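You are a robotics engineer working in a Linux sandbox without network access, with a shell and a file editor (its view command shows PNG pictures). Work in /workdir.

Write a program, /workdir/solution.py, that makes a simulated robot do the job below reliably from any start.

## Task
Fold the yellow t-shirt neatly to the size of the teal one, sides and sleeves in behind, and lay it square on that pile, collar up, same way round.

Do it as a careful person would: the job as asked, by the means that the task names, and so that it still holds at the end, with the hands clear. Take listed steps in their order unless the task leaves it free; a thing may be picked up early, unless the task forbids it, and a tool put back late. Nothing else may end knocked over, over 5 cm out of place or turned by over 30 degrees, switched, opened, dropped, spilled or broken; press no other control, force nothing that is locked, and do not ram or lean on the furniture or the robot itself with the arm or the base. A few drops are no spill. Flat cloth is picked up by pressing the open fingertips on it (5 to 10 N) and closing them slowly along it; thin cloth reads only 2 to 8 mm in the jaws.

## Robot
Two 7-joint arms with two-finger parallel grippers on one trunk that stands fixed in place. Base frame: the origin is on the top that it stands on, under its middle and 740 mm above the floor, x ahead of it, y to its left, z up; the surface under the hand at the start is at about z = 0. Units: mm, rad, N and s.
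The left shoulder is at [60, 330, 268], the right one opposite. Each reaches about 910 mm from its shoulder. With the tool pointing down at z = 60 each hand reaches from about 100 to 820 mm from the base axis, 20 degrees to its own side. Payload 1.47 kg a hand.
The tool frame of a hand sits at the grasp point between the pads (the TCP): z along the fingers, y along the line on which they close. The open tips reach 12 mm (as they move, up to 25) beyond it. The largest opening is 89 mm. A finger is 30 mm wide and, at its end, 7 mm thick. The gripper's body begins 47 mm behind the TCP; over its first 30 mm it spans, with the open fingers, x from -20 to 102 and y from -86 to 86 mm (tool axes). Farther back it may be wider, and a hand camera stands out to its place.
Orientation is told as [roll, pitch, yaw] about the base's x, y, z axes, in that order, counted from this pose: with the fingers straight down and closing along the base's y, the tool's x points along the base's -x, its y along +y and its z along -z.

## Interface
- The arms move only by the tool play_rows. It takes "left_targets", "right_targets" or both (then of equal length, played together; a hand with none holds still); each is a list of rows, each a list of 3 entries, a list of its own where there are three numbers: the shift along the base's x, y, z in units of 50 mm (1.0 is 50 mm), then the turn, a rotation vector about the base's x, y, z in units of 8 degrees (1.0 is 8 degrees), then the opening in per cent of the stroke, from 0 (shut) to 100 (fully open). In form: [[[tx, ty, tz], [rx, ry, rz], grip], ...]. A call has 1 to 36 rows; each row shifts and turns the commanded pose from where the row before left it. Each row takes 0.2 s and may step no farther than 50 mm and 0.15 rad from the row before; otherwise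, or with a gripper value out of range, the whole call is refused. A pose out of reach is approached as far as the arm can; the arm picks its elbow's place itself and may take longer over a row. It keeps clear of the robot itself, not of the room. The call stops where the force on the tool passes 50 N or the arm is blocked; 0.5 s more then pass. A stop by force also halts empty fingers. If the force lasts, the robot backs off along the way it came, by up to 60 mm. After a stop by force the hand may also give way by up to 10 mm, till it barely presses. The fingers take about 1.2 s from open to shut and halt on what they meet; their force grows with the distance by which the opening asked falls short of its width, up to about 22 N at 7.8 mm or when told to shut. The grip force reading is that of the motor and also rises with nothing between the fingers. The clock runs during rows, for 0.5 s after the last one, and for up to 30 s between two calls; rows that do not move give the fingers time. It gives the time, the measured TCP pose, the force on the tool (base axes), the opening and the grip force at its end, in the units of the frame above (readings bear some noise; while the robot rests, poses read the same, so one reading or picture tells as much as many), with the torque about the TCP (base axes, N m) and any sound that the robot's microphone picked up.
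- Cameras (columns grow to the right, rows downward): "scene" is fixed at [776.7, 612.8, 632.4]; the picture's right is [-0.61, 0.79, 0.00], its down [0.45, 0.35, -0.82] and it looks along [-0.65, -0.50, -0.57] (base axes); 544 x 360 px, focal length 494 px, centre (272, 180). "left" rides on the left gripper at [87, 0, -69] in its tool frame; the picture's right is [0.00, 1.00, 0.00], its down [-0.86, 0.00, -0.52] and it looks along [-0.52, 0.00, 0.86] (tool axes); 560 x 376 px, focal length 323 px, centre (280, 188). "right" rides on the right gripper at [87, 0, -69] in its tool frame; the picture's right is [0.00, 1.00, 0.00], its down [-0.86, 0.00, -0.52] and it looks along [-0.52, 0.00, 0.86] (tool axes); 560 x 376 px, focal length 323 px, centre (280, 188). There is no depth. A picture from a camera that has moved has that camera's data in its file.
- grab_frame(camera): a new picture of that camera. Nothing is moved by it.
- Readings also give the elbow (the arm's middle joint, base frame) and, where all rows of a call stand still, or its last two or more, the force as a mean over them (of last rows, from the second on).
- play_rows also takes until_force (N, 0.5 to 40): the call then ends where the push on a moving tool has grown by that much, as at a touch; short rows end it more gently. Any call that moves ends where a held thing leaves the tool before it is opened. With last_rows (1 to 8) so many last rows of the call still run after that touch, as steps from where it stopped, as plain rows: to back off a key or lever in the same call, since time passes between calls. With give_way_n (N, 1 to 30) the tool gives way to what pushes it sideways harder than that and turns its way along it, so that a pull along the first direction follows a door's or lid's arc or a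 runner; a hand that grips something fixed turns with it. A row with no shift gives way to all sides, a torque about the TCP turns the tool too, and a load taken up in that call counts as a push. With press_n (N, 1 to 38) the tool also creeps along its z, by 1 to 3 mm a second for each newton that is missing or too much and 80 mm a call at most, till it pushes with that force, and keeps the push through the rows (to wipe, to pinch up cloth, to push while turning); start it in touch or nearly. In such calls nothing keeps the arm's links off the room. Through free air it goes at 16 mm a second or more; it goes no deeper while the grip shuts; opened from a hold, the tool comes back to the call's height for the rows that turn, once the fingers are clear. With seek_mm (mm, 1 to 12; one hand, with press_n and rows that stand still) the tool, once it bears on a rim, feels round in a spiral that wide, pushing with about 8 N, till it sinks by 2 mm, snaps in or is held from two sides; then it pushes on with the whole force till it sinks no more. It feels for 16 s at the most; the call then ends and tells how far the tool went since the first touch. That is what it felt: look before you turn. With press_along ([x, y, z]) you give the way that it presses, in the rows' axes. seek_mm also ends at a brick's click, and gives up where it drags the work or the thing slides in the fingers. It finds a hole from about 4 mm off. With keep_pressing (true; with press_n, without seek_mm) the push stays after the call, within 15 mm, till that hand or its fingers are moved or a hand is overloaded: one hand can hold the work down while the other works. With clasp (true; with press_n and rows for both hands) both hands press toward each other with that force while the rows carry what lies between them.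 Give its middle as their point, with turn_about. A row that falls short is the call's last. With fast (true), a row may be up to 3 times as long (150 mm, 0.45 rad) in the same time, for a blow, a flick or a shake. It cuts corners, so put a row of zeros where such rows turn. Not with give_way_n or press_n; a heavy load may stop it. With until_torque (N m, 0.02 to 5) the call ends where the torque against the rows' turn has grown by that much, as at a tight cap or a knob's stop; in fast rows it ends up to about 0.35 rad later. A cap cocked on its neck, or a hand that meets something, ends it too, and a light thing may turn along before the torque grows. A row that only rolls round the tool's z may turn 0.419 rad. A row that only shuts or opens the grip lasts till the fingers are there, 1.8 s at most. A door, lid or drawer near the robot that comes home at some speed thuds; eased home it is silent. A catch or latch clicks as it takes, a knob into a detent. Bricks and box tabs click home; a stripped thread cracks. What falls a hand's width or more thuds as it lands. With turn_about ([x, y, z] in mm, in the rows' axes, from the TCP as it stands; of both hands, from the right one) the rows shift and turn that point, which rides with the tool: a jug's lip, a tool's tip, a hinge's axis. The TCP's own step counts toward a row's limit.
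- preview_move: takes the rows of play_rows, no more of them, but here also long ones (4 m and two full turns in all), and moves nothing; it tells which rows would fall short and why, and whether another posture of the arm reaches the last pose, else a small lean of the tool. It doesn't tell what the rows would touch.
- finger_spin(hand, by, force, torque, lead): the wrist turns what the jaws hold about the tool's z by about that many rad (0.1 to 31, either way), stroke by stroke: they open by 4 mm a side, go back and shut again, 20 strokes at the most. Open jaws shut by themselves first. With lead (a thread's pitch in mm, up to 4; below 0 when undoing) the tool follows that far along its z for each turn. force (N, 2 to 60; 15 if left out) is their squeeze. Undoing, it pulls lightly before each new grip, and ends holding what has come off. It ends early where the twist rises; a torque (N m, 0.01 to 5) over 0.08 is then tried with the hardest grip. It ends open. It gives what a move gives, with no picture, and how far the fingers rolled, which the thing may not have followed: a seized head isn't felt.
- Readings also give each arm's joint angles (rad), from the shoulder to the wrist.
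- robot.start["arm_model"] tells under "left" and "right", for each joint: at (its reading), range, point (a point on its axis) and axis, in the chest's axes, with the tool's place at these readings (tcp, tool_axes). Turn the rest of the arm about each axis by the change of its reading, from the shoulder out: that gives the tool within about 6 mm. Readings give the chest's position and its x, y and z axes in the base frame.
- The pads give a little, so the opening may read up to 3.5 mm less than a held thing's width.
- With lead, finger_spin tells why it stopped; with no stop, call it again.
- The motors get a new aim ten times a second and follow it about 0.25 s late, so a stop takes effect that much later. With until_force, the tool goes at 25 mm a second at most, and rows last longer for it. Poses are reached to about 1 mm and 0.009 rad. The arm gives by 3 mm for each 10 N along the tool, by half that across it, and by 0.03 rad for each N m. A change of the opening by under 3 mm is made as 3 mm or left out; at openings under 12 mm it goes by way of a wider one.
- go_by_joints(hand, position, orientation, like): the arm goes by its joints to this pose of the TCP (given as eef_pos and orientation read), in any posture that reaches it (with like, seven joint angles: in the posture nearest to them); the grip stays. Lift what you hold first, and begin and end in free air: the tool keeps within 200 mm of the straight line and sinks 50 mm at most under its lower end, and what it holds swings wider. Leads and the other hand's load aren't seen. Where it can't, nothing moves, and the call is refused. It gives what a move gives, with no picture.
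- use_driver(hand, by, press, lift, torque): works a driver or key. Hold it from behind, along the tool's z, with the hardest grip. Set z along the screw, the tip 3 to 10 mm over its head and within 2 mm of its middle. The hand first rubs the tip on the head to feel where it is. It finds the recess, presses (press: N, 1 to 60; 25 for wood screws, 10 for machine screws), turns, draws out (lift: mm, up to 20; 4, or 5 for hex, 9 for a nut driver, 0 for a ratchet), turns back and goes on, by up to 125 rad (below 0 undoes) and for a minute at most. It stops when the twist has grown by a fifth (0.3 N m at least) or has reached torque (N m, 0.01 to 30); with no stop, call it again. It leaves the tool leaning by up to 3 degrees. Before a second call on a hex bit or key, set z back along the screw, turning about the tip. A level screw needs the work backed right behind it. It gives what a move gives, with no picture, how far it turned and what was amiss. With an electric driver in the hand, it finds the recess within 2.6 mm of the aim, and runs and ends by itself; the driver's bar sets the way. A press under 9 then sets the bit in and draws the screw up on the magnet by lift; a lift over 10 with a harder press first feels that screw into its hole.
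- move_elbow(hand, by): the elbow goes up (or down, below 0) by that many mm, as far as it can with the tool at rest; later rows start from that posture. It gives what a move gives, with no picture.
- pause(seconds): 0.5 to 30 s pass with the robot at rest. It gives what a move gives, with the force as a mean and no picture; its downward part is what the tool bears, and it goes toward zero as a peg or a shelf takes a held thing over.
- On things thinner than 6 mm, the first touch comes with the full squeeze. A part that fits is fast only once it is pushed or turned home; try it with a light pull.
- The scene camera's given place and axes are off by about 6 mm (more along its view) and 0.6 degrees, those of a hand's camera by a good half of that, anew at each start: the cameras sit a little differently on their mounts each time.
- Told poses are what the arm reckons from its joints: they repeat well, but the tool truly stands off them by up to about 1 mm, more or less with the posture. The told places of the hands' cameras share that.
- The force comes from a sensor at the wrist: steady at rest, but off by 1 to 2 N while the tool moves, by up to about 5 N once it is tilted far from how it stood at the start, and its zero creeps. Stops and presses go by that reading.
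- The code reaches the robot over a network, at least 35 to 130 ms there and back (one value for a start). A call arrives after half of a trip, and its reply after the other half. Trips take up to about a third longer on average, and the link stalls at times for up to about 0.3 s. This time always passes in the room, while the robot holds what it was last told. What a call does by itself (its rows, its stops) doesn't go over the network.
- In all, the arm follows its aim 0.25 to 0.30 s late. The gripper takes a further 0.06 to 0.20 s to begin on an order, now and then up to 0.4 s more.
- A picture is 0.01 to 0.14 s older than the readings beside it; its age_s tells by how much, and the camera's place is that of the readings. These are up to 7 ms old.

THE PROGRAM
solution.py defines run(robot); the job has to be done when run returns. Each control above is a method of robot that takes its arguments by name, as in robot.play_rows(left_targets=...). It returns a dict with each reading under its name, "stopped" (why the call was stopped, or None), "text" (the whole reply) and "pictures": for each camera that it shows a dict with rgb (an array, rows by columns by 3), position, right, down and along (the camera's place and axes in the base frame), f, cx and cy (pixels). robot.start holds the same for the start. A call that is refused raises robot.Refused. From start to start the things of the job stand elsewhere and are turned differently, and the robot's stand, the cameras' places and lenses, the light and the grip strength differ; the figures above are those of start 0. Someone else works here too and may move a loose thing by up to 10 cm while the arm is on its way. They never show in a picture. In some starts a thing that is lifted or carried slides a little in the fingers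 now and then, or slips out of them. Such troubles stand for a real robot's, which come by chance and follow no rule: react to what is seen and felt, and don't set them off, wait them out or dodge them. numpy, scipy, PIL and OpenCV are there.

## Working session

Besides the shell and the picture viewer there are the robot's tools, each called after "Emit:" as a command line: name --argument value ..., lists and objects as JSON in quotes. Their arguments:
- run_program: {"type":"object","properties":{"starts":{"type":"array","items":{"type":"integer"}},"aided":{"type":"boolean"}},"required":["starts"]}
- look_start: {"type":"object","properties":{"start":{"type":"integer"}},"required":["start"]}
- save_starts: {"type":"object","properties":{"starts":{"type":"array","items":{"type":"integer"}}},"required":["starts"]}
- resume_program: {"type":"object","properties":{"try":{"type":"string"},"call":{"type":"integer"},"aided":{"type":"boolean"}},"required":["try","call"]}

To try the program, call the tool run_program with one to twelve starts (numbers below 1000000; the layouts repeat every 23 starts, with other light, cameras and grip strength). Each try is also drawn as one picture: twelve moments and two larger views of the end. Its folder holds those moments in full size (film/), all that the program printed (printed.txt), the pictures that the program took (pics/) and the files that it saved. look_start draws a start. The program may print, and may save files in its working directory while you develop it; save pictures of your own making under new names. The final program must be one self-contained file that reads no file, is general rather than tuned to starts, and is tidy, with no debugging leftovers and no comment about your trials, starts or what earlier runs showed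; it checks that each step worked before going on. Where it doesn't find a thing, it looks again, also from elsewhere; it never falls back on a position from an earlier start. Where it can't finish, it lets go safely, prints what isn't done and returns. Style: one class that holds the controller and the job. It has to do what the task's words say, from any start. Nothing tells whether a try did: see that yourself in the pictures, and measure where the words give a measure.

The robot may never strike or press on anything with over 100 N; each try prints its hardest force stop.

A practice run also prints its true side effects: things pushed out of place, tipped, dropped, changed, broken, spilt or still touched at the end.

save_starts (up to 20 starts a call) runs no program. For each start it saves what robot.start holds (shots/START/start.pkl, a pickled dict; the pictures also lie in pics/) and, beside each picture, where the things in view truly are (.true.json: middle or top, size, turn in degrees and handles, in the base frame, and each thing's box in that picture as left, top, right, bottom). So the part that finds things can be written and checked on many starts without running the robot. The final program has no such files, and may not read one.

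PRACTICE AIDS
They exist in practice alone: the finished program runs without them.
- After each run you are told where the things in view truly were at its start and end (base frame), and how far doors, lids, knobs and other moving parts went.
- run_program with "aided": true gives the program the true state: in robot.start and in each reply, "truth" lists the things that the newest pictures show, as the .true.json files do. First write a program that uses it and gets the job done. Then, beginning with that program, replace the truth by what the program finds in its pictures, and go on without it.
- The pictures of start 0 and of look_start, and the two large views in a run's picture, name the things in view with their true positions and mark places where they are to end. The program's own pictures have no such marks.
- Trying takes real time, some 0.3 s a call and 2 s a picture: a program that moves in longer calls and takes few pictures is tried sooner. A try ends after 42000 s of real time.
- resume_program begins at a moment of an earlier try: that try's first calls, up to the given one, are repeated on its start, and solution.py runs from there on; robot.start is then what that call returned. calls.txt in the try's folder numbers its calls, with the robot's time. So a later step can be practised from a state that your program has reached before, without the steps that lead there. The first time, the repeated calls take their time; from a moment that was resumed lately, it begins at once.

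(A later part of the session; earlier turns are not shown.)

```bash
cd /workdir && sed -n 800,1200p main.py; cat devtail.py; cat mk.py
```

```text
        if plan is None:
            return False
        self.take(plan, 11.0, 8.0)
        paths = plan.carry
        if spare:
            self.move({h: path[:4] for h, path in paths.items()})
            self.move({h: [Pose(path[3].at + SIDE[h] * line * spare * 0.8)] for h, path in paths.items()}, until_force=2.5)
            gain = (abs(self.pose("left").at - self.pose("right").at) - (span - spare) - 8) / 2
            paths = {h: [p._replace(at=p.at + SIDE[h] * line * gain) for p in path[4:]] for h, path in paths.items()}
        self.move(paths)
        self.ends, self.spot = [self.pose(h).at for h in HANDS], frame.world(-0.5j * length)
        self.release({h: way * 30 for h in HANDS})
        return True

    def pairings(self, pair):
        """The ways to give two grasps to the two hands that look possible."""
        ways = [dict(zip(HANDS, pair[::order])) for order in (1, -1)]
        return [grasps for grasps in ways if self.by_both(*(g.edge for g in grasps.values())) > -50]

    def lay_by_tips(self, pairs, drape, cost_of):
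        """Lay the shirt out taut by whichever of some pairs of grasps suits the arms best."""
        lays = [lay for a, b in pairs for grasps in self.pairings((a, b))
                for lay in self.plan_lay(grasps, abs(a.edge - b.edge) - 30, drape, cost_of)]
        return any(self.lay_out(lay, 40.0) for lay in sorted(lays, key=lambda lay: lay.cost + 0.2 * lay.span)[:6])

    def end_grasp(self, end, out):
        """A grasp at the tip of the cloth that lies furthest out near where a hand let go."""
        near = self.view.rim[np.abs(self.view.rim - end) < 75]
        return self.tip_grasp(near[np.argmax(along(near, out))]) if len(near) else None

    def landmark(self, frame, corner, ends):
        """A grasp at a corner of the pattern, if that corner shows or was let go last."""
        expected = frame.world(corner)
        for end in ends:
            if abs(end - expected) < (95 if corner.imag > ARMPIT.imag else 140):
                return self.end_grasp(end, unit(end - np.mean(ends)) + 0.6 * unit(expected - frame.world(230j)))
        for place, out, _ in sorted(corners(self.view.rim), key=lambda c: abs(c[0] - expected)):
            if abs(place - expected) < (32 if corner.imag > ARMPIT.imag else 55) and self.on_table(place) > 8:
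                return Grasp(place, out, *self.CORNER_GRASP)
        return None

    def neighbours(self, ends):
        """Pairs of grasps: the tip that hung lowest between two ends, with either of those ends."""
        rim = self.view.rim
        apex = self.tip_grasp(rim[np.argmax(np.abs(across(rim - ends[0], unit(ends[1] - ends[0]))))])
        grasps = [self.end_grasp(end, unit(end - np.mean(ends)) + 0.6 * unit(end - apex.edge)) for end in ends]
        return [(apex, grasp) for grasp in grasps if grasp and abs(grasp.edge - apex.edge) > 230]

    def front_shows(self, frame):
        w = frame.local(GRID[self.view.ink])
        return ((np.abs(w.real) < 90) & (np.abs(w.imag - 170) < 75)).sum() * CELL ** 2 > 250

    def lay_by_hem(self, hems, frame, front_up):
        """Lay the shirt out by its hem corners: face down for folding, or so that the hands can swap corners."""
        span, lays = 2 * (HEM.real - 0.7 * (self.CORNER_GRASP[0] - FINGER)) + 4, []
        for grasps in self.pairings(hems):
            down = np.sign(along(grasps["left"].edge - grasps["right"].edge, frame.turn)) * (-1 if front_up else 1)
            flat = self.plan_lay(grasps, span, HEM_DRAPE, lambda lay: self.folding_cost(Frame(lay.world(1j * HEM_DRAPE[-1].imag), lay.turn)))
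            lays += [lay for lay in flat if lay.side == down]
            if min(lay.cost for lay in lays) > flat[0].cost + 50:
                for side in (1, -1):
                    swaps = self.plan_lay(grasps, span, HEM_DRAPE, lambda lay: self.swap_cost(lay, side), [side])
                    lays += [lay._replace(cost=lay.cost + flat[0].cost + 30) for lay in swaps]
        return any(self.lay_out(lay) for lay in sorted(lays, key=lambda lay: lay.cost)[:5])

    def swap_cost(self, lay, side):
        body = [lay.world(u - 1j * v) for u in (-150, 0, 150) for v in (100, 250)]
        return 3 * short(self.by_both(lay.world(-side * 160), lay.world(side * 160)), 25) + \
            sum(0.2 * short(self.clear(z), 10) + 0.1 * short(self.on_table(z), 10) for z in body)

    def lay_by_length(self, end):
        """Take a drawn-out shirt by its two ends, or draw it out again by its tail if it is short."""
        rim = self.view.rim
        tail = rim[np.argmax(np.abs(rim - end))]
        head = rim[np.argmax(np.abs(rim - tail) - np.abs(rim - end) / 2)]
        pair = self.tip_grasp(tail), self.tip_grasp(head)
        self.draws += 1
        self.note("drawn", score=abs(head - tail), ends=[head, tail])
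        if abs(head - tail) > 490 - 25 * self.draws and self.lay_by_tips([pair], DIAGONAL_DRAPE, self.triangle_cost):
            self.draws = self.lays = 0
        else:
            self.open_out([pair[0]])

    def spread(self):
        """Take the shirt one step nearer to lying flat and face down; True if it does and can be folded there."""
        ends, self.ends = self.ends, []
        if len(ends) == 1:
            return self.lay_by_length(ends[0])
        score, frame = self.recognise(ends)
        known = score > 330
        hems, sleeves = ([known and self.landmark(frame, flank(w, s), ends) for s in (1, -1)] for w in (HEM, SLEEVE))
        front_up = known and self.front_shows(frame)
        misfit, self.frame = self.match(frame, []) if known else (np.inf, None)
        self.note("spread", score=score, hems=[bool(g) for g in hems], sleeves=[bool(g) for g in sleeves], front=front_up, misfit=misfit, frame=frame, ends=ends)
        if misfit < 20 + 3 * (self.lays + self.restarts) and not front_up and self.foldable():
            return True
        self.lays += 1
        if self.lays > 6 or not (all(hems) and self.lays != 4 and self.lay_by_hem(hems, frame, front_up) or
                                 all(sleeves) and self.lay_by_tips([sleeves], SLEEVE_DRAPE, self.hem_cost) or
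                                 all(hems) and self.lay_by_hem(hems, frame, front_up) or
                                 ends and self.lay_by_tips(self.neighbours(ends), SIDE_DRAPE, self.hem_cost)):
            self.restarts += bool(ends)
            self.lays = 0
            self.open_out([g for g in hems + sleeves if g] + self.tips()[self.restarts % 3:])
        return False

    # ------------------------------------------------------------------ folding

    def plan_flip(self, moves, level, arc):
        """A plan to carry each grasp over in an arc so that its edge lands on a goal, or None."""
        for hands in sorted(itertools.permutations(HANDS, len(moves)),
                            key=lambda hs: -min(self.pinchable(h, z) for h, (g, goal) in zip(hs, moves) for z in (g.edge, goal))):
            grasps, paths = {}, {}
            for hand, (grasp, goal) in sorted(zip(hands, moves)):
                start = self.jaw(grasp)
                end = goal - unit(goal - start) * (grasp.depth - FINGER)
                roll = unit(goal - start) * self.ROLL
                grasps[hand] = grasp
                paths[hand] = [Pose(start + (end - start) * share, level + arc * abs(end - start) * rise, lean=roll * share if self.ROLL else None)
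                               for share, rise in ((0.04, 0.3), (0.22, 0.8), (0.5, 1), (0.78, 0.75), (0.96, 0.25), (1, 0))]
            if len(moves) == 2 and min(self.apart(a.at, b.at) for a, b in zip(*paths.values())) < -15:
                continue
            plan = self.plan_take(grasps, paths, {h: [grasps[h].out] * 6 for h in hands}, slack=0.25)
            if plan:
                return plan
        return None

    def flip(self, plan, thickness, wipe):
        if plan is None:
            raise Hitch("the fold is out of reach")
        errors = self.take(plan, thickness, 12.0)
        self.move({h: [p._replace(at=p.at + errors[h]) for p in path] for h, path in plan.carry.items()}, step=30.0)
        self.release({h: -grasp.out * (grasp.depth + 12) * wipe for h, grasp in plan.grasps.items()})

    def outermost(self, side, low, high):
        """The point of the rim furthest out to one side between two levels of the shirt."""
        w = self.frame.local(self.view.rim)
        w = w[(w.imag > low) & (w.imag < high)]
        if not len(w):
            raise Hitch("the shirt has lost its shape")
        return w[np.argmax(side * w.real)]

    def side_moves(self, side):
        """Grasps at the sleeve and at the hem on one side, each with the place where its edge is to land."""
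        frame, crease, moves = self.frame, side * (self.size.real / 2 + self.ALLOW), []
        for low, high, extra in ((105, 135, 8), (HEM.imag - 38, HEM.imag - 30, 0)):
            w = self.outermost(side, low, high)
            moves.append((Grasp(frame.world(w), side * frame.turn, self.SIDE_GRASP[0] + extra, self.SIDE_GRASP[1] + extra),
                          frame.world(2 * crease - w.conjugate())))
        return moves

    def half_moves(self, places):
        """Grasps at the end of the shirt, at the given places across it, that fold it to the pile's length."""
        frame, end = self.frame, self.HALF_END
        w, crease = frame.local(self.view.rim), self.size.imag + end * self.HALF_ALLOW
        edges = [u + 1j * end * (end * w[np.abs(w.real - u) < 8].imag).max() for u in places]
        return [(Grasp(frame.world(edge), end * 1j * frame.turn, *self.HEM_GRASP), frame.world(edge.conjugate() + 2j * crease)) for edge in edges]

    def foldable(self):
        """Whether both sleeves lie outside the body and the arms can make all the folds where the shirt lies."""
        flips = [[move] for side in (1, -1) for move in self.side_moves(side)]
        flips.append(self.half_moves(np.array([1, -1]) * (self.size.real / 2 - 20)))
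        return min(side * self.outermost(side, 105, 190).real for side in (1, -1)) > 180 - 8 * self.lays and \
            all(self.plan_flip(moves, 13.0, self.ARC) for moves in flips)

    def fold_side(self, side):
        moves = self.side_moves(side)
        plan = self.TOGETHER and self.plan_flip(moves, 13.0, self.ARC)
        if not plan:
            self.flip(self.plan_flip(moves[:1], 13.0, self.ARC), 6.0, self.WIPE)
            self.look(self.frame.world(220j))
            self.note("sleeve", frame=self.frame)
            self.park()
            plan = self.plan_flip([(self.side_moves(side)[1][0], moves[1][1])], 11.0, self.ARC)
        self.flip(plan, 6.0, self.WIPE)

    def fold_half(self):
        """Fold the upper half over the lower one, which turns the front upwards."""
        frame, end = self.frame, self.HALF_END
        places = [self.outermost(side, *((40, 70) if end < 0 else (HEM.imag - 45, HEM.imag - 25))).real - 20 * side for side in (1, -1)]
        plan = self.TWO_HALF and self.plan_flip(self.half_moves(places), 20.0, self.HALF_ARC)
        self.flip(plan or self.plan_flip(self.half_moves([np.mean(places)]), 20.0, self.HALF_ARC), 11.0, self.HALF_WIPE)
        if end < 0:
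            self.frame = Frame(frame.world(2j * (self.size.imag + end * self.HALF_ALLOW)), -frame.turn)
        self.spot = self.frame.world(115j)

    def carry(self, goal, level, end, hands, over, source=0.0):
        """Lift the packet by its collar end (-1) or its fold (1) and lay it with its middle on a frame's origin.

        With `over` it lands on its other face.  False if the arms cannot.
        """
        w = self.frame.local(self.view.rim)
        sides = [self.outermost(side, 70, 190).real for side in (1, -1)]
        middle, half = np.mean(sides), (sides[0] - sides[1]) / 2
        ends = {-1: w.imag.min(), 1: w[np.abs(w.real - middle) < 40].imag.max()}
        length, out, way = ends[1] - ends[-1], end * 1j * self.frame.turn, end * 1j * goal.turn
        depth, gap = self.PACKET_GRASP
        spread = np.array([1, -1]) * (half - 24)
        choices = [{h: 0.0} for h in sorted(HANDS, key=lambda h: -self.reach(h, goal.origin, 850))] if hands == 1 else \
            [dict(zip(HANDS, k * spread)) for k in (1, -1)]
        for offsets, long_way in itertools.product(choices, (0, 1)):
            grasps, paths, closings = {}, {}, {}
            swing = np.angle((-way if over else way) / out)
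            swing -= long_way * np.sign(swing) * 2 * np.pi
            edges = {h: end * (end * w[np.abs(w.real - middle - u) < 12].imag).max() for h, u in offsets.items()}
            inset = min(end * v for v in edges.values()) - depth
            jaw = self.frame.world(middle + 1j * end * (inset + FINGER))
            hang = inset + FINGER - end * ends[-end]
            finish = goal.origin + way * (hang - length / 2 + self.OVERSHOOT)
            start, top = finish - way * (hang + self.DRAG), hang + 25 + max(level, source, PILE_TOP)
            for hand, u in offsets.items():
                grasps[hand] = Grasp(self.frame.world(middle + u + 1j * edges[hand]), out, end * edges[hand] - inset, gap + end * edges[hand] - inset - depth)
                pivot = self.base[hand] if hands == 1 else -300.0
                a, b = jaw - out * self.PEEL - pivot, start - pivot
                path = [Pose(jaw - out * 15, source + 60.0), Pose(a + pivot, source + hang - 10)]
                path += [Pose(pivot + np.interp(s, (0, 1), np.abs([a, b])) * np.exp(1j * np.interp(s, (0, 1), np.angle([a, b]))), top) for s in (0.25, 0.5, 0.75, 1)]
                path += [Pose(start + way * 8, level + hang - 5), Pose(finish - way * (30 + self.DRAG), level + self.DROP + 50), Pose(finish - way * 8, level + self.DROP + 12), Pose(finish, level + self.DROP)]
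                turns = np.exp(1j * swing * np.array([0, 0, 0.25, 0.5, 0.75, 1, 1, 1, 1, 1]))
                leans = -out * turns * self.LEAN * np.array([0.3, 1, 1, 1, 1, 1, 1, 0.9, 0.8, 0.8]) * np.where((np.arange(10) > 3) & over, -1, 1)
                paths[hand] = [p._replace(at=p.at + u * self.frame.turn * t, lean=lean if self.LEAN else None) for p, t, lean in zip(path, turns, leans)]
                closings[hand] = list(out * turns)
            if hands == 2 and min(self.apart(a.at, b.at) for a, b in zip(paths["left"], paths["right"])) < -25:
                continue
            plan = self.plan_take(grasps, paths, closings, source)
            if plan:
                self.take(plan, 20.0, 8.0)
                paths = plan.carry
                self.move({h: path[:6] for h, path in paths.items()}, step=35.0, dwell=3)
                self.move({h: path[6:] for h, path in paths.items()}, step=25.0)
                self.release({h: way * (depth + 10) * self.PACKET_WIPE for h in paths})
                self.spot, self.frame = goal.origin, Frame(goal.world(-0.5j * length), goal.turn)
                return True
        return False

    def stack(self):
        if not any(self.carry(self.pile, PILE_TOP, self.END, hands, self.HALF_END > 0) for hands in self.STACK):
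            raise Hitch("the pile cannot be reached")

    # ------------------------------------------------------------------ the job

    def shape(self, folds):
        """Outline of the shirt after the given folds: 1 and -1 for its sides, 0 for its lower half."""
        edge = self.size.real / 2
        folded = np.r_[HALF[:3], edge + 27j, edge + 1j * (self.size.imag if 0 in folds else HEM.imag)]
        right, left = (folded if side in folds else HALF for side in (1, -1))
        return np.r_[right, -left[:0:-1].conj()]

    def match(self, guess, folds):
        """Fit the outline due after the given folds to the shirt; gives the worst misfit and the frame.

        Sleeves that are still to be folded and the very corners of the hem may lie as they like.
        """
        shape, rim = self.shape(folds), self.view.rim
        rim, due = rim[self.on_table(rim) > 6], trace(shape, 4.0)
        middle = guess.world(shape.mean()) + GRID[self.view.cloth].mean() - GRID[paint(guess.world(shape))].mean()

        def counts(frame, z):
            w = frame.local(z)
            free = (np.abs(w.real) > 145) & (np.abs(w.imag - 115) < 115) & (np.abs(w.real) < 270) & ~np.isin(np.sign(w.real), folds)
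            return z[~free & (np.abs(np.abs(w.real) + 1j * w.imag - HEM) > 25) & (self.on_table(z) > 14)]

        fits = []
        for turn in guess.turn * np.exp(1j * np.array([0, -0.3, 0.3])):
            frame = register(rim, shape, Frame(middle - turn * shape.mean(), turn), (40, 30, 20, 16, 14, 14))[0]
            pairs = (counts(frame, frame.world(due)), rim), (counts(frame, rim), frame.world(due))
            fits.append((max(cKDTree(xy(b)).query(xy(a))[0].max() for a, b in pairs), frame))
        return min(fits, key=lambda fit: fit[0])

    def note(self, what, **facts):
        pass

    def step(self):
        """Look at the shirt and do the next thing that it needs; True once the job is done."""
        if self.pile is None or self.spot is None:
            self.survey()
        elif self.spot != self.pile.origin:
            self.find_pile(self.pile.origin)
        on_pile = self.spot == self.pile.origin
        view = self.look(self.spot, PILE_TOP + 10, 380.0) if on_pile else self.look(self.spot, 3.0 + len(self.folds) ** 2)
        if view.rim is None:
            self.spot = None
            raise Hitch("the shirt is not where it was")
        self.park()
        if on_pile:
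            w = self.pile.local(view.rim)
            self.note("pile", low=xy(w).min(0) + xy(self.size) / 2, high=xy(w).max(0) - xy(self.size) / 2, frame=self.pile)
            return True
        self.spot = GRID[view.cloth].mean()
        if self.folds:
            fits = [(*self.match(self.frame, folds), folds) for folds in (self.folds, self.folds[:-1])]
            misfit, self.frame, self.folds = min(fits, key=lambda fit: fit[0])
            self.note("fold", folds=self.folds, misfit=misfit, frame=self.frame, box=np.ptp(xy(self.frame.local(view.rim)), axis=0))
            if misfit > self.MISFIT:
                self.folds = []
        if not (self.folds or self.spread()):
            return False
        if 0 in self.folds:
            self.stack()
        elif len(self.folds) == 2:
            self.folds.append(0)
            self.fold_half()
        else:
            self.folds.append(-self.folds[0] if self.folds else 1)
            self.fold_side(self.folds[-1])
        return False

    def run(self):
        for _ in range(self.STEPS):
            try:
                if self.step():
                    self.park()
                    print("The yellow shirt lies folded on the pile.")
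                    return
            except Hitch as hitch:
                print(f"Trying again: {hitch}.")
                self.note("hitch " + str(hitch))
                self.let_go()
        print("Not done: the yellow shirt does not lie folded on the pile.")


def run(robot):
    ShirtFolder(robot).run()


# ---------------------------------------------------------------- development only
import os, sys, time, traceback
VARIANT = {}


class Spy:
    def __init__(self, robot, log):
        self.robot, self.log, self.start, self.Refused, self.t0, self.truth, self.n = robot, log, robot.start, robot.Refused, time.time(), None, 0

    def __getattr__(self, name):
        def call(**kw):
            self.n += 1
            who = "/".join(f.name for f in traceback.extract_stack()[-7:-1] if f.name not in ("run", "play", "move", "<module>", "_one", "<dictcomp>", "<listcomp>"))[-50:]
            try:
                r = getattr(self.robot, name)(**kw)
            except self.Refused as e:
                self.log(f"  #{self.n} {name} {who} REFUSED {e}")
                raise
            for t in r.get("truth") or []:
                if "yellow" in t["name"]:
                    self.truth = {k: v for k, v in t.items() if k not in ("box", "name")}
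            if name == "move_elbow":
                pass
            elif name == "preview_move":
                if "fall short" in r["text"]:
                    self.log(f"  #{self.n} preview {who}: {r['text'][:200]}")
            elif name != "grab_frame":
                rows = len(kw.get("left_targets") or kw.get("right_targets") or [])
                hands = [h for h in HANDS if h + "_targets" in kw]
                self.log(f"  #{self.n} [{time.time() - self.t0:.0f}|{r['time']:.1f}] {who} n={rows} " + " ".join(
                    f"{h[0].upper()}{np.round(r[h + '_eef_pos']).astype(int).tolist()} F{np.round(r[h + '_contact_force']).astype(int).tolist()} w{r[h + '_gripper_width']}/{r[h + '_grasp_force']:.0f}" for h in hands)
                    + (" STOP " + r["stopped"][:110] if r["stopped"] else ""))
            return r
        return call


class Dev(ShirtFolder):
    count = 0
    CAP = 9000
    shots = []

    def picture(self, hand, level=0.0):
        self.last = super().picture(hand, level)
        return self.last

    def interpret(self, pictures):
        view = super().interpret(pictures)
        self.shots = [(v, p) for v, p in self.shots if v is self.view] + [(view, pictures)]
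        return view

    def snap(self, tag):
        shot = self.robot.grab_frame(camera="scene")["pictures"]["scene"]
        cv2.imwrite(f"scene{self.robot.n:03d}_{tag}.jpg", np.asarray(shot["rgb"], np.uint8)[..., ::-1], [1, 92])

    def move(self, paths, *a, **k):
        if time.time() - self.robot.t0 > self.CAP:
            raise TimeoutError
        n = len(next(iter(paths.values())))
        part = 2 if self.holding and 0 in self.folds and getattr(self, "carrying", False) else n
        for i in range(0, n, part):
            super().move({h: p[i:i + part] for h, p in paths.items()}, *a, **(k if i + part >= n else {**k, "dwell": 0}))
            if self.holding:
                self.snap("held")

    def release(self, tabs):
        super().release(tabs)
        self.snap("free")

    def carry(self, *a, **k):
        self.carrying = True
        done = super().carry(*a, **k)
        self.carrying = False
        self.log(f"  carry {a[1:]} {done}")
        return done

    def sight(self, hand, spot, level):
        e = super().sight(hand, spot, level)
        self.log(f"  sight {hand} {np.round(spot)} {e}")
        return e

    def find_pile(self, at):
        super().find_pile(at)
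        self.log(f"  pile {np.round(self.pile.origin)} yaw {np.degrees(np.angle(-self.pile.turn)):.0f} size {np.round(self.size)} edges {[(round(np.degrees(np.angle(n))), d) for n, d in self.edges]}")

    def lay_out(self, p, *a):
        self.log(f"  plan span {p.span:.0f} cost {p.cost:.0f} at {p.frame.origin} way {np.degrees(np.angle(1j * p.frame.turn)):.0f} side {p.side}")
        return super().lay_out(p, *a)

    def note(self, what, **facts):
        self.count += 1
        frame = facts.pop("frame", None)
        self.log(f"NOTE {self.count} {what} " + " ".join(f"{k}={np.round(np.array(v) * 1.0, 2).tolist() if v is not None and not isinstance(v, str) else v}" for k, v in facts.items())
                 + (f" at {np.round(frame.origin)} {np.degrees(np.angle(1j * frame.turn)):.0f}" if frame else "") + (f"\n  truth {self.robot.truth}" if self.robot.truth else ""))
        view = self.view
        if view is None or view.rim is None:
            return
        self.pictures = next(p for v, p in self.shots if v is view)
        im = (sum(p[0] * p[1][..., None] for p in self.pictures) / np.maximum(sum(1 * p[1] for p in self.pictures), 1)[..., None]).clip(0, 255).astype(np.uint8)
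        np.savez_compressed(f"view{self.count:02d}.npz", rgb=im * morph(view.cloth, cv2.MORPH_DILATE, 80)[..., None], seen=view.seen, cloth=view.cloth, ink=view.ink, rim=view.rim, ends=np.array(facts.get("ends") or []),
                            edges=np.array(self.edges), pile=np.array([*self.pile, self.size]))
        r, c = cells(view.rim.mean())
        im = cv2.resize(im, None, fx=2, fy=2, interpolation=cv2.INTER_CUBIC)
        def dots(z, colour, size=0):
            for i, j in zip(*cells(z)):
                cv2.circle(im, (2 * int(j), 2 * int(i)), size, colour, -1)
        dots(view.rim, (255, 255, 255))
        if frame and what != "pile":
            dots(frame.world(trace(PATTERN, 8.0)), (0, 0, 255), 1)
        if facts.get("ends"):
            dots(np.array(facts["ends"]), (255, 0, 255), 4)
        im = np.pad(im, ((320, 320), (320, 320), (0, 0)))[2 * r:2 * r + 640, 2 * c:2 * c + 640].copy()
        cv2.putText(im, f"{self.count} {what} {facts.get('score', 0):.0f}", (5, 25), 0, 0.9, (255, 0, 0), 2)
        cv2.imwrite(f"note{self.count:02d}.png", im[..., ::-1])


def run(robot):
    file = open("log.txt", "w")
    log = lambda *a: print(*a, file=file, flush=True)
    job = Dev(Spy(robot, log))
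    job.log = log
    start = int(os.getcwd().split("start")[-1].split("_")[0])
    for k, v in VARIANT.get(start, VARIANT.get("all", {})).items():
        setattr(job, k, v)
        log("variant", k, v)
    try:
        job.run()
    except Exception as e:
        log(traceback.format_exc())
        job.note("end")
        print("EXC", repr(e)[:100])
import sys
def make(V):
    s=open('main.py').read()+open('devtail.py').read().replace("VARIANT = {}","VARIANT = "+repr(V))
    compile(s,'solution.py','exec'); open('solution.py','w').write(s)
```

```bash
cd /workdir && ls; ls runs | tr '\n' ' ' | cut -c1-1500; echo; ls runs/010_start21 | tr '\n' ' ' | cut -c1-1500; echo; cat shots/13/pics/*scene.true.json | head -80; cat runs/010_start21/printed.txt | tail -20
```

```text
base.py
dev.py
devtail.py
ed.py
exp.py
m.sh
main.py
main_008.py
main_v0.py
mk.py
mm.sh
mock0.py
mon.log
mon.sh
mosaic.py
pics
reach.json
runs
sheet.py
shots
sim
solution.py
start0
t009.py
t_rec.py
t_rec2.py
t_room.py
t_stack.py
t_table.py
view
viz.py
002_start1 004_start20 005_start0 005_start1 005_start10 005_start11 005_start12 005_start2 005_start22 005_start3 005_start4 005_start5 005_start6 005_start7 006_start112 006_start135 006_start158 006_start181 006_start20 006_start204 006_start227 006_start250 006_start273 006_start43 006_start66 006_start89 007_start12 007_start13 007_start14 007_start15 007_start16 007_start17 007_start18 007_start19 007_start20 007_start21 007_start8 007_start9 008_start0 008_start10 008_start11 008_start13 008_start14 008_start15 008_start16 008_start18 008_start19 008_start2 008_start20 008_start3 009_start0 009_start11 009_start18 009_start19 009_start20 010_start0 010_start10 010_start13 010_start14 010_start15 010_start16 010_start18 010_start19 010_start20 010_start21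 010_start3 010_start4 

calls.txt film film.png log.txt note01.png note02.png note03.png note04.png note05.png note06.png note07.png note08.png note09.png note10.png note11.png note12.png note13.png note14.png note15.png note16.png note17.png note18.png pics printed.txt scene032_held.jpg scene034_held.jpg scene037_free.jpg scene060_held.jpg scene062_held.jpg scene065_free.jpg scene088_held.jpg scene090_held.jpg scene092_held.jpg scene095_free.jpg scene118_held.jpg scene120_held.jpg scene122_held.jpg scene125_free.jpg scene153_held.jpg scene156_free.jpg scene183_held.jpg scene186_free.jpg scene208_held.jpg scene211_free.jpg scene230_held.jpg scene233_free.jpg scene275_held.jpg scene348_held.jpg scene350_held.jpg scene352_held.jpg scene354_held.jpg scene356_held.jpg scene359_free.jpg solution.py view01.npz view02.npz view03.npz view04.npz view05.npz view06.npz view07.npz view08.npz view09.npz view10.npz view11.npz view12.npz view13.npz view14.npz view15.npz view16.npz view17.npz view18.npz 

{"time_s": 0.0, "things": [{"name": "yellow t-shirt", "centre": [498.0, 171.0, 26.0], "corners": [[472.0, 303.0, 7.0], [406.0, 103.0, 8.0], [567.0, 76.0, 5.0], [595.0, 197.0, 31.0]], "top_z": 73.0, "own_corners": [[488.0, 186.0, 1.0], [481.0, 120.0, 1.0], [477.0, 78.0, 5.0], [488.0, 269.0, 1.0]], "lies_open": 0.24, "neck": [430.0, 78.0, 1.0], "box": [148, 248, 315, 360]}]}Trying again: the fingers caught no cloth.
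Trying again: stopped in row 10 (left hand): the held thing left the tool; the commanded pose is now the measured one.
Trying again: the fingers caught no cloth.
Trying again: the fingers caught no cloth.
The yellow shirt lies folded on the pile.
```

```bash
cd /workdir && grep -n "NOTE\|carry\|pile" runs/010_start21/log.txt | cut -c1-260; tail -60 runs/010_start21/log.txt | cut -c1-220; grep -n "LAY" -A28 sim/mock.py | head -50
```

```text
9:  #14 [72|19.8] find_pile/find_pile/fly n=16 L[423, 270, 352] F[0, 0, -1] w88.7/0 R[259, -568, 324] F[0, 0, 0] w88.7/0
10:  pile (464+260j) yaw 57 size (189+229j) edges [(-45, np.float64(542.0)), (45, np.float64(670.0))]
13:NOTE 1 spread score=-1612.0 hems=[0.0, 0.0] sleeves=[0.0, 0.0] front=0.0 misfit=inf ends=[] at (556-342j) 140
25:  #39 [804|60.5] find_pile/find_pile/fly n=21 L[416, 268, 352] F[0, 0, -1] w88.7/0 R[260, -567, 325] F[0, 0, 0] w88.7/0
26:  pile (464+260j) yaw 57 size (188+229j) edges [(-45, np.float64(542.0)), (45, np.float64(670.0))]
30:NOTE 2 drawn score=460.54 ends=[(678.34+3j), (221.33-54j)]
42:  #67 [1637|103.6] find_pile/find_pile/fly n=21 L[416, 268, 353] F[0, 0, 0] w88.7/0 R[259, -568, 325] F[0, 0, 0] w88.7/0
43:  pile (464+260j) yaw 57 size (188+230j) edges [(-45, np.float64(542.0)), (45, np.float64(670.0))]
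47:NOTE 3 drawn score=483.31 ends=[(676+8.62j), (196-47.83j)]
62:  #97 [2836|151.1] find_pile/find_pile/fly n=19 L[416, 269, 353] F[0, 1, 0] w88.7/0 R[260, -568, 323] F[0, 0, 0] w88.7/0
63:  pile (464+262j) yaw 58 size (189+230j) edges [(-45, np.float64(542.0)), (45, np.float64(670.0))]
67:NOTE 4 spread score=376.0 hems=[0.0, 1.0] sleeves=[0.0, 1.0] front=0.0 misfit=130.5 ends=[(616.82+14.79j), (314.52-344.61j)] at (270-278j) 17
82:  #127 [3881|200.1] find_pile/find_pile/fly n=22 L[417, 270, 353] F[0, 0, 0] w88.7/0 R[259, -568, 324] F[0, 0, 0] w88.7/0
83:  pile (464+260j) yaw 57 size (189+229j) edges [(-45, np.float64(542.0)), (45, np.float64(670.0))]
87:NOTE 5 spread score=844.0 hems=[1.0, 1.0] sleeves=[0.0, 1.0] front=0.0 misfit=17.54 ends=[(286.38+161.77j), (134.08-102.91j)] at (300-294j) 72
101:  #158 [4803|249.1] find_pile/find_pile/fly n=14 L[417, 268, 352] F[0, 0, 0] w88.7/0 R[261, -568, 323] F[0, 0, 0] w88.4/0
102:  pile (464+262j) yaw 58 size (188+231j) edges [(-45, np.float64(542.0)), (45, np.float64(670.0))]
106:NOTE 6 spread score=948.0 hems=[1.0, 1.0] sleeves=[0.0, 0.0] front=0.0 misfit=12.58 ends=[(562.06+78.47j), (513.78-198.62j)] at (145-9j) -8
117:  #188 [5253|288.0] find_pile/find_pile/fly n=16 L[416, 270, 352] F[0, 0, 0] w88.7/0 R[259, -568, 325] F[0, 0, 0] w88.7/0
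118:  pile (464+261j) yaw 57 size (189+229j) edges [(-45, np.float64(542.0)), (45, np.float64(670.0))]
122:NOTE 7 fold folds=[1.0] misfit=12.45 box=[301.26, 432.44] at (147-20j) -7
133:  #213 [5667|324.7] find_pile/find_pile/fly n=19 L[415, 269, 352] F[0, 0, 0] w88.7/0 R[260, -567, 323] F[0, 0, 0] w88.7/0
134:  pile (464+261j) yaw 57 size (189+229j) edges [(-45, np.float64(542.0)), (45, np.float64(670.0))]
137:NOTE 8 fold folds=[1.0, -1.0] misfit=11.73 box=[198.0, 441.11] at (151-20j) -6
148:  #235 [6109|361.6] find_pile/find_pile/fly n=19 L[416, 270, 352] F[0, 0, 0] w88.7/0 R[260, -568, 324] F[0, 0, 0] w88.4/0
149:  pile (464+260j) yaw 57 size (189+229j) edges [(-45, np.float64(542.0)), (45, np.float64(670.0))]
152:NOTE 9 fold folds=[1.0, -1.0, 0.0] misfit=12.72 box=[193.96, 228.02] at (153-20j) -5
154:  #245 [6166|377.9] carry/carry/take n=22 L[170, -22, 99] F[0, 0, 0] w52.0/0 R[259, -568, 324] F[0, 0, 0] w88.4/0
156:  #247 [6188|379.4] carry/carry/take n=4 L[167, -25, 44] F[0, 0, 0] w52.0/0
157:  #248 [6237|380.8] <genexpr>/carry/carry/take/pinch n=4 L[167, -25, 34] F[0, 0, 0] w52.0/0
158:  #249 [6282|382.2] <genexpr>/carry/carry/take/pinch n=4 L[169, -26, 26] F[0, 1, 6] w52.4/1
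159:  #250 [6345|384.2] <genexpr>/carry/carry/take/pinch n=7 L[191, -29, 28] F[0, 0, 6] w0.0/19
160:NOTE 10 hitch the fingers caught no cloth 
165:  #258 [6533|400.7] find_pile/find_pile/fly n=13 L[416, 269, 353] F[0, 0, 0] w88.7/0 R[259, -568, 324] F[0, 0, 0] w88.7/0
166:  pile (464+261j) yaw 57 size (189+229j) edges [(-45, np.float64(542.0)), (45, np.float64(670.0))]
169:NOTE 11 fold folds=[1.0, -1.0, 0.0] misfit=12.91 box=[194.94, 226.43] at (166-27j) -2
171:  #268 [6572|415.4] carry/carry/take n=22 L[188, -29, 98] F[0, 0, 0] w52.0/0 R[259, -568, 324] F[0, 0, 0] w88.7/0
173:  #270 [6588|417.0] carry/carry/take n=4 L[186, -30, 44] F[0, 0, 0] w52.0/0
174:  #271 [6623|418.4] <genexpr>/carry/carry/take/pinch n=4 L[186, -30, 34] F[0, 0, 0] w52.0/0
175:  #272 [6667|419.8] <genexpr>/carry/carry/take/pinch n=4 L[187, -31, 26] F[1, 2, 7] w52.7/2
176:  #273 [6724|421.8] <genexpr>/carry/carry/take/pinch n=7 L[208, -34, 29] F[-1, 1, 7] w2.0/9
177:  #274 [6767|423.8] <genexpr>/carry/carry n=7 L[320, -32, 194] F[-1, 0, 0] w1.7/8
178:  #276 [6824|426.6] <genexpr>/carry/carry n=10 L[458, 55, 273] F[0, 0, 0] w0.0/0 STOP stopped in row 10 (left hand): the held thing left the tool; the commanded pose is now the measured one
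179:NOTE 12 hitch stopped in row 10 (left hand): the held thing left the tool; the commanded pose is now the measured one 
184:  #284 [6869|440.6] find_pile/find_pile/fly n=13 L[416, 270, 352] F[0, 0, 0] w88.7/0 R[259, -568, 324] F[0, 0, 0] w88.7/0
185:  pile (464+261j) yaw 57 size (189+229j) edges [(-45, np.float64(542.0)), (45, np.float64(670.0))]
189:NOTE 13 fold folds=[1.0, -1.0] misfit=90.79 box=[189.97, 354.24] at (121-74j) 18
196:NOTE 14 hitch the fingers caught no cloth 
201:  #309 [7140|480.7] find_pile/find_pile/fly n=13 L[416, 270, 352] F[0, 0, 0] w88.4/0 R[259, -568, 324] F[0, 0, 0] w88.4/0
202:  pile (464+260j) yaw 57 size (189+229j) edges [(-45, np.float64(542.0)), (45, np.float64(670.0))]
205:NOTE 15 fold folds=[1.0, -1.0] misfit=93.87 box=[191.77, 338.72] at (146-66j) 18
212:NOTE 16 hitch the fingers caught no cloth 
217:  #331 [7451|516.0] find_pile/find_pile/fly n=13 L[416, 268, 352] F[0, 0, 0] w88.4/0 R[260, -568, 323] F[0, 0, 0] w88.7/0
218:  pile (464+261j) yaw 57 size (189+230j) edges [(-45, np.float64(542.0)), (45, np.float64(670.0))]
221:NOTE 17 fold folds=[1.0, -1.0, 0.0] misfit=100.64 box=[194.92, 331.2] at (206-44j) 17
223:  #341 [7492|531.0] carry/carry/take n=19 L[219, -41, 100] F[-1, 0, 0] w51.7/0 R[260, -567, 325] F[0, 0, 0] w88.7/0
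225:  #343 [7501|532.6] carry/carry/take n=4 L[219, -41, 43] F[-1, 0, 0] w51.7/0
226:  #344 [7518|534.0] <genexpr>/carry/carry/take/pinch n=4 L[219, -41, 32] F[-1, 0, 0] w51.7/0
227:  #345 [7542|535.4] <genexpr>/carry/carry/take/pinch n=4 L[219, -42, 24] F[0, 2, 7] w52.4/2
228:  #346 [7586|537.4] <genexpr>/carry/carry/take/pinch n=7 L[240, -37, 27] F[-2, 1, 11] w3.1/3
229:  #347 [7652|540.7] <genexpr>/carry/carry n=9 L[345, 0, 303] F[-1, 0, 0] w3.7/4
230:  #349 [7703|543.4] <genexpr>/carry/carry n=10 L[484, 56, 384] F[0, 0, -1] w3.7/4
231:  #351 [7767|546.6] <genexpr>/carry/carry n=13 L[607, 168, 385] F[-1, 0, 0] w3.7/4
232:  #353 [7845|550.5] <genexpr>/carry/carry n=16 L[387, 311, 138] F[0, 0, 0] w3.7/4
233:  #355 [7874|551.9] <genexpr>/carry/carry n=3 L[357, 330, 88] F[0, 0, 0] w3.7/4
234:  #357 [7910|553.5] carry/release/release n=2 L[357, 330, 88] F[-1, 0, 0] w29.6/0
235:  #358 [7937|555.1] carry/release/release n=4 L[357, 330, 162] F[0, 0, 0] w29.6/0
236:  carry (42.0, -1, 1, True) True
240:NOTE 18 pile low=[-16.92, -21.31] high=[38.1, 106.42] at (464+261j) -33
  #278 [6847|430.0] let_go n=3 L[458, 55, 273] F[0, 0, 0] w44.5/0 R[260, -568, 324] F[0, 0, 0] w44.9/0
  #280 [6857|434.6] let_go/park n=16 L[260, 566, 324] F[0, 0, 0] w88.7/0
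  #284 [6869|440.6] find_pile/find_pile/fly n=13 L[416, 270, 352] F[0, 0, 0] w88.7/0 R[259, -568, 324] F[0, 0, 0] w88.7/0
  pile (464+261j) yaw 57 size (189+229j) edges [(-45, np.float64(542.0)), (45, np.float64(670.0))]
  #287 [6881|446.0] step/look/fly n=19 L[259, 567, 323] F[0, 0, 0] w88.7/0 R[257, -72, 522] F[0, 0, 0] w88.7/0
  #290 [6888|448.5] step/look/fly n=8 L[260, 568, 324] F[0, 0, 0] w88.7/0 R[492, 51, 524] F[-1, 0, 0] w88.7/0
  #293 [6901|453.9] step/park n=19 R[261, -568, 324] F[0, 0, 0] w88.7/0
NOTE 13 fold folds=[1.0, -1.0] misfit=90.79 box=[189.97, 354.24] at (121-74j) 18
  truth {'centre': [363.0, 12.0, 12.0], 'corners': [[196.0, 50.0, 5.0], [248.0, -124.0, 12.0], [532.0, 55.0, 16.0], [519.0, 84.0, 18.0]], 'top_z': 52.0, 'own_corners': [[374.0, -13.0, 14.0], [427.0, 0.0, 21.0], [300.0, -
  #297 [6915|460.3] fold_half/flip/take n=19 L[534, 73, 98] F[0, 1, 0] w40.1/0 R[258, -568, 324] F[0, 0, 0] w88.7/0
  sight left (534+75j) (-2+4j)
  #299 [6932|461.8] fold_half/flip/take n=4 L[531, 79, 36] F[0, 0, 1] w40.1/0
  #300 [6960|463.2] step/fold_half/flip/take/pinch n=4 L[532, 79, 31] F[-1, 1, 5] w40.5/0
  #301 [6998|465.2] step/fold_half/flip/take/pinch n=7 L[518, 74, 30] F[1, 0, 5] w0.0/19
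NOTE 14 hitch the fingers caught no cloth 
  truth {'centre': [365.0, 12.0, 11.0], 'corners': [[196.0, 50.0, 5.0], [249.0, -124.0, 12.0], [538.0, 53.0, 2.0], [515.0, 90.0, 4.0]], 'top_z': 48.0, 'own_corners': [[382.0, -11.0, 17.0], [429.0, 1.0, 20.0], [300.0, -73
  #302 [7060|468.5] let_go n=3 L[518, 74, 30] F[0, 0, 2] w44.9/0 R[259, -568, 324] F[0, 0, 0] w45.2/0
  #303 [7084|469.8] let_go n=3 L[518, 74, 30] F[0, 0, 2] w44.9/0 R[259, -568, 324] F[0, 0, 0] w45.2/0
  #305 [7126|474.8] let_go/park n=21 L[256, 568, 320] F[0, 0, 0] w88.4/0
  #309 [7140|480.7] find_pile/find_pile/fly n=13 L[416, 270, 352] F[0, 0, 0] w88.4/0 R[259, -568, 324] F[0, 0, 0] w88.4/0
  pile (464+260j) yaw 57 size (189+229j) edges [(-45, np.float64(542.0)), (45, np.float64(670.0))]
  #312 [7149|483.6] step/look/fly n=10 L[316, 38, 523] F[-1, 0, 0] w88.4/0 R[260, -568, 324] F[0, 0, 0] w88.4/0
  #315 [7164|489.0] step/park n=19 L[260, 567, 324] F[0, 0, 0] w88.4/0
NOTE 15 fold folds=[1.0, -1.0] misfit=93.87 box=[191.77, 338.72] at (146-66j) 18
  truth {'centre': [363.0, 12.0, 12.0], 'corners': [[196.0, 50.0, 5.0], [248.0, -124.0, 11.0], [526.0, 53.0, 2.0], [503.0, 88.0, 9.0]], 'top_z': 52.0, 'own_corners': [[377.0, -12.0, 14.0], [425.0, -1.0, 20.0], [299.0, -7
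  #319 [7180|495.6] fold_half/flip/take n=19 L[523, 68, 98] F[0, 0, 0] w40.1/0 R[260, -568, 324] F[0, 0, 0] w88.4/0
  sight left (524+69j) (-2+2j)
  #321 [7196|497.2] fold_half/flip/take n=4 L[522, 71, 36] F[0, 0, 0] w40.1/0
  #322 [7225|498.6] step/fold_half/flip/take/pinch n=4 L[523, 71, 30] F[-1, 1, 6] w40.5/1
  #323 [7278|500.6] step/fold_half/flip/take/pinch n=7 L[510, 66, 30] F[1, 0, 6] w0.0/20
NOTE 16 hitch the fingers caught no cloth 
  truth {'centre': [364.0, 12.0, 11.0], 'corners': [[196.0, 50.0, 5.0], [248.0, -124.0, 11.0], [526.0, 53.0, 3.0], [506.0, 90.0, 2.0]], 'top_z': 47.0, 'own_corners': [[382.0, -12.0, 16.0], [427.0, -1.0, 20.0], [299.0, -7
  #324 [7373|504.4] let_go n=3 L[509, 67, 31] F[0, 0, 0] w44.9/0 R[260, -568, 324] F[0, 0, 0] w44.5/0
  #325 [7402|505.6] let_go n=3 L[509, 67, 31] F[0, 0, 0] w44.9/0 R[260, -568, 324] F[0, 0, 0] w44.5/0
  #327 [7438|510.6] let_go/park n=21 L[256, 566, 319] F[0, 0, 0] w88.4/0
  #331 [7451|516.0] find_pile/find_pile/fly n=13 L[416, 268, 352] F[0, 0, 0] w88.4/0 R[260, -568, 323] F[0, 0, 0] w88.7/0
  pile (464+261j) yaw 57 size (189+230j) edges [(-45, np.float64(542.0)), (45, np.float64(670.0))]
  #334 [7459|518.8] step/look/fly n=10 L[319, 40, 522] F[0, 0, 0] w88.4/0 R[260, -567, 325] F[0, 0, 0] w88.7/0
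  #337 [7474|524.4] step/park n=19 L[261, 567, 325] F[0, 0, 0] w88.4/0
NOTE 17 fold folds=[1.0, -1.0, 0.0] misfit=100.64 box=[194.92, 331.2] at (206-44j) 17
  truth {'centre': [362.0, 12.0, 12.0], 'corners': [[196.0, 50.0, 5.0], [248.0, -124.0, 11.0], [519.0, 54.0, 2.0], [420.0, 129.0, 3.0]], 'top_z': 53.0, 'own_corners': [[378.0, -13.0, 14.0], [425.0, -1.0, 20.0], [299.0, -
  #341 [7492|531.0] carry/carry/take n=19 L[219, -41, 100] F[-1, 0, 0] w51.7/0 R[260, -567, 325] F[0, 0, 0] w88.7/0
  sight left (217-41j) (-2-2j)
  #343 [7501|532.6] carry/carry/take n=4 L[219, -41, 43] F[-1, 0, 0] w51.7/0
  #344 [7518|534.0] <genexpr>/carry/carry/take/pinch n=4 L[219, -41, 32] F[-1, 0, 0] w51.7/0
  #345 [7542|535.4] <genexpr>/carry/carry/take/pinch n=4 L[219, -42, 24] F[0, 2, 7] w52.4/2
  #346 [7586|537.4] <genexpr>/carry/carry/take/pinch n=7 L[240, -37, 27] F[-2, 1, 11] w3.1/3
  #347 [7652|540.7] <genexpr>/carry/carry n=9 L[345, 0, 303] F[-1, 0, 0] w3.7/4
  #349 [7703|543.4] <genexpr>/carry/carry n=10 L[484, 56, 384] F[0, 0, -1] w3.7/4
  #351 [7767|546.6] <genexpr>/carry/carry n=13 L[607, 168, 385] F[-1, 0, 0] w3.7/4
  #353 [7845|550.5] <genexpr>/carry/carry n=16 L[387, 311, 138] F[0, 0, 0] w3.7/4
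  #355 [7874|551.9] <genexpr>/carry/carry n=3 L[357, 330, 88] F[0, 0, 0] w3.7/4
  #357 [7910|553.5] carry/release/release n=2 L[357, 330, 88] F[-1, 0, 0] w29.6/0
  #358 [7937|555.1] carry/release/release n=4 L[357, 330, 162] F[0, 0, 0] w29.6/0
  carry (42.0, -1, 1, True) True
  #361 [7947|558.4] step/look/fly n=13 L[416, 269, 402] F[0, 0, 0] w88.7/0 R[258, -568, 324] F[0, 0, 0] w88.7/0
  #364 [7955|561.5] step/look/fly n=7 L[575, 142, 404] F[0, 0, 0] w88.7/0 R[259, -567, 324] F[0, 0, 0] w88.7/0
  #367 [7968|566.3] step/park n=16 L[261, 567, 323] F[-1, 0, 0] w88.7/0
NOTE 18 pile low=[-16.92, -21.31] high=[38.1, 106.42] at (464+261j) -33
  truth {'centre': [513.0, 211.0, 45.0], 'corners': [[343.0, 315.0, 57.0], [532.0, 49.0, 12.0], [626.0, 110.0, 7.0], [519.0, 350.0, 42.0]], 'top_z': 88.0, 'own_corners': [[481.0, 92.0, 2.0], [545.0, 113.0, 1.0], [571.0, 
7:LAY = [(0,594,826,306,346,184,638,84),(0,542,466,243,-49,367,271,97),(0,726,1236,199,34,312,-186,-68),(0,726,1236,225,75,304,-201,-64),
8- (0,922,430,464,-140,765,-205,2),(-45,534,670,268,-6,575,128,61),(0,490,980,196,563,232,785,108),(-45,438,662,217,-10,394,234,17),
9- (-45,490,714,318,-33,569,172,24),(-45,546,670,307,-45,475,235,47),(-45,538,962,514,243,758,391,48),(0,586,980,298,454,393,777,86),
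10- (-45,488,616,210,34,384,165,49),(-45,538,966,498,171,775,325,28),(0,690,865,407,448,443,637,72),(-45,490,962,483,151,652,505,50),
11- (-45,538,874,521,102,675,235,50),(-45,490,718,250,57,493,236,48),(0,742,474,494,-40,511,227,103),(0,738,482,467,-49,349,222,83),
12- (0,738,470,456,-63,392,281,68),(-45,542,670,310,-70,458,259,56),(0,494,518,221,-8,277,266,90)]
13-def tipz(w): return np.interp(w, [0, 22, 44, 62, 89], [24.1, 24.7, 23.3, 20, 12])
14-def cross(a, b): return np.array([a[1]*b[2]-a[2]*b[1], a[2]*b[0]-a[0]*b[2], a[0]*b[1]-a[1]*b[0]])
15-def rv(w): return cv2.Rodrigues(np.asarray(w, float))[0]
16-def lg(R): return cv2.Rodrigues(R)[0].ravel()
17-class Arm:
18-    def __init__(s, m):
19-        s.q0 = np.array(m['at']); s.lim = np.array(m['range']); s.pt = np.array(m['point']) + [0, 0, 268]; s.ax = np.array(m['axis'])
20-        s.tcp = np.array(m['tcp']) + [0, 0, 268]; s.R0 = rv(lg(np.array(m['tool_axes']).T @ DOWN)) @ DOWN
21-    def fk(s, q):
22-        R, t, P, A = np.eye(3), np.zeros(3), [], []
23-        for k in range(7):
24-            P.append(R @ s.pt[k] + t); A.append(R @ s.ax[k]); r = rv(s.ax[k] * (q[k] - s.q0[k]))
25-            t = t + R @ (s.pt[k] - r @ s.pt[k]); R = R @ r
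26-        return R @ s.tcp + t, R @ s.R0, np.array(P), np.array(A)
27-    def ik(s, q, p, R):
28-        for it in range(25):
29-            x, Rx, P, A = s.fk(q); e = np.r_[(p - x) / 300, lg(R @ Rx.T)]
30-            if it and np.linalg.norm(e) < 1e-3: break
31-            J = np.vstack([np.cross(A, x - P).T / 300, A.T]); Ji = J.T @ np.linalg.inv(J @ J.T + 1e-3 * np.eye(6))
32-            z = np.zeros(7); z[2] = -q[2] * .3 if it < 3 else 0
33-            d = Ji @ e + z - Ji @ (J @ z); q = np.clip(q + d / max(1, abs(d).max() / .25), s.lim[:, 0], s.lim[:, 1])
34-        return q, np.linalg.norm(e[:3]) * 300, np.linalg.norm(e[3:])
35-    def balls(s, q, w):
--
49:        s.rng = np.random.default_rng(start); s.out = out; s.slips = slips; lay = LAY[start % 23]
50-        st = pickle.load(open(f'/workdir/shots/{start % 23}/start.pkl', 'rb')); s.model = st['arm_model']
51-        s.arm = {h: Arm(s.model[h]) for h in HANDS}; s.q = {h: np.array(st[h + '_joint angles']) for h in HANDS}
52-        s.p, s.R = {}, {}
53-        for h in HANDS: s.p[h], s.R[h] = s.arm[h].fk(s.q[h])[:2]
54-        s.aim = {h: (s.p[h].copy(), s.R[h].copy()) for h in HANDS}
55-        s.w = {h: 89. for h in HANDS}; s.g = {h: 100. for h in HANDS}; s.held = {h: None for h in HANDS}; s.stuck = {h: None for h in HANDS}
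56-        s.force = {h: np.zeros(3) for h in HANDS}; s.floor = {h: None for h in HANDS}
57-        s.scene = {k: v for k, v in st['pictures']['scene'].items() if k != 'rgb'}
58-        a = np.radians(lay[0]); s.tu, s.tv = np.array([np.cos(a), np.sin(a)]), np.array([-np.sin(a), np.cos(a)])
59-        s.th = (825, 410) if start % 23 == 4 else (410, 825); s.tc = s.tu * (lay[1] - s.th[0]) + s.tv * (lay[2] - s.th[1])
60-        s.pile = np.array(lay[5:7], float); s.pyaw = np.radians(lay[7]); s.pu = np.array([np.cos(s.pyaw), np.sin(s.pyaw)]); s.pv = np.array([s.pu[1], -s.pu[0]])
61-        s.c = c = CL.Cloth(c=c or s.rng.uniform(17, 23))
62-        c.O = np.array([[*s.tc, *s.tu, *s.th, -20, 20, 3, .45], [*s.pile, *s.pu, 94, 114, 11, 31, 9, .7], [0, 0, 1, 0, 45, 45, 0, 265, 44, .3],
63-                        [60, 330, 1, 0, 58, 58, 0, 265, 57, .3], [60, -330, 1, 0, 58, 58, 0, 265, 57, .3], [0, 0, 1, 0, 4000, 4000, -790, 50, 3, .5]], float)
64-        s.t = 0.; s.awake = 1.; s.active = 0.; s.calls = 0; s.film = []; s.warn = []; s.previews = 0
65-        s.err = {k: (rv(s.rng.normal(0, .005, 3)), s.rng.normal(0, 2.5, 3), s.rng.uniform(.85, 1.1) * s.rng.uniform(.95, 1.05, 3)) for k in (*HANDS, 'scene')}
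66-        if flat is None: s.heap(np.array(lay[3:5], float))
67-        else:
68-            x, y, a, face = flat; a = np.radians(a); v = np.array([np.cos(a), np.sin(a)]); u = np.array([v[1], -v[0]]) * face
```

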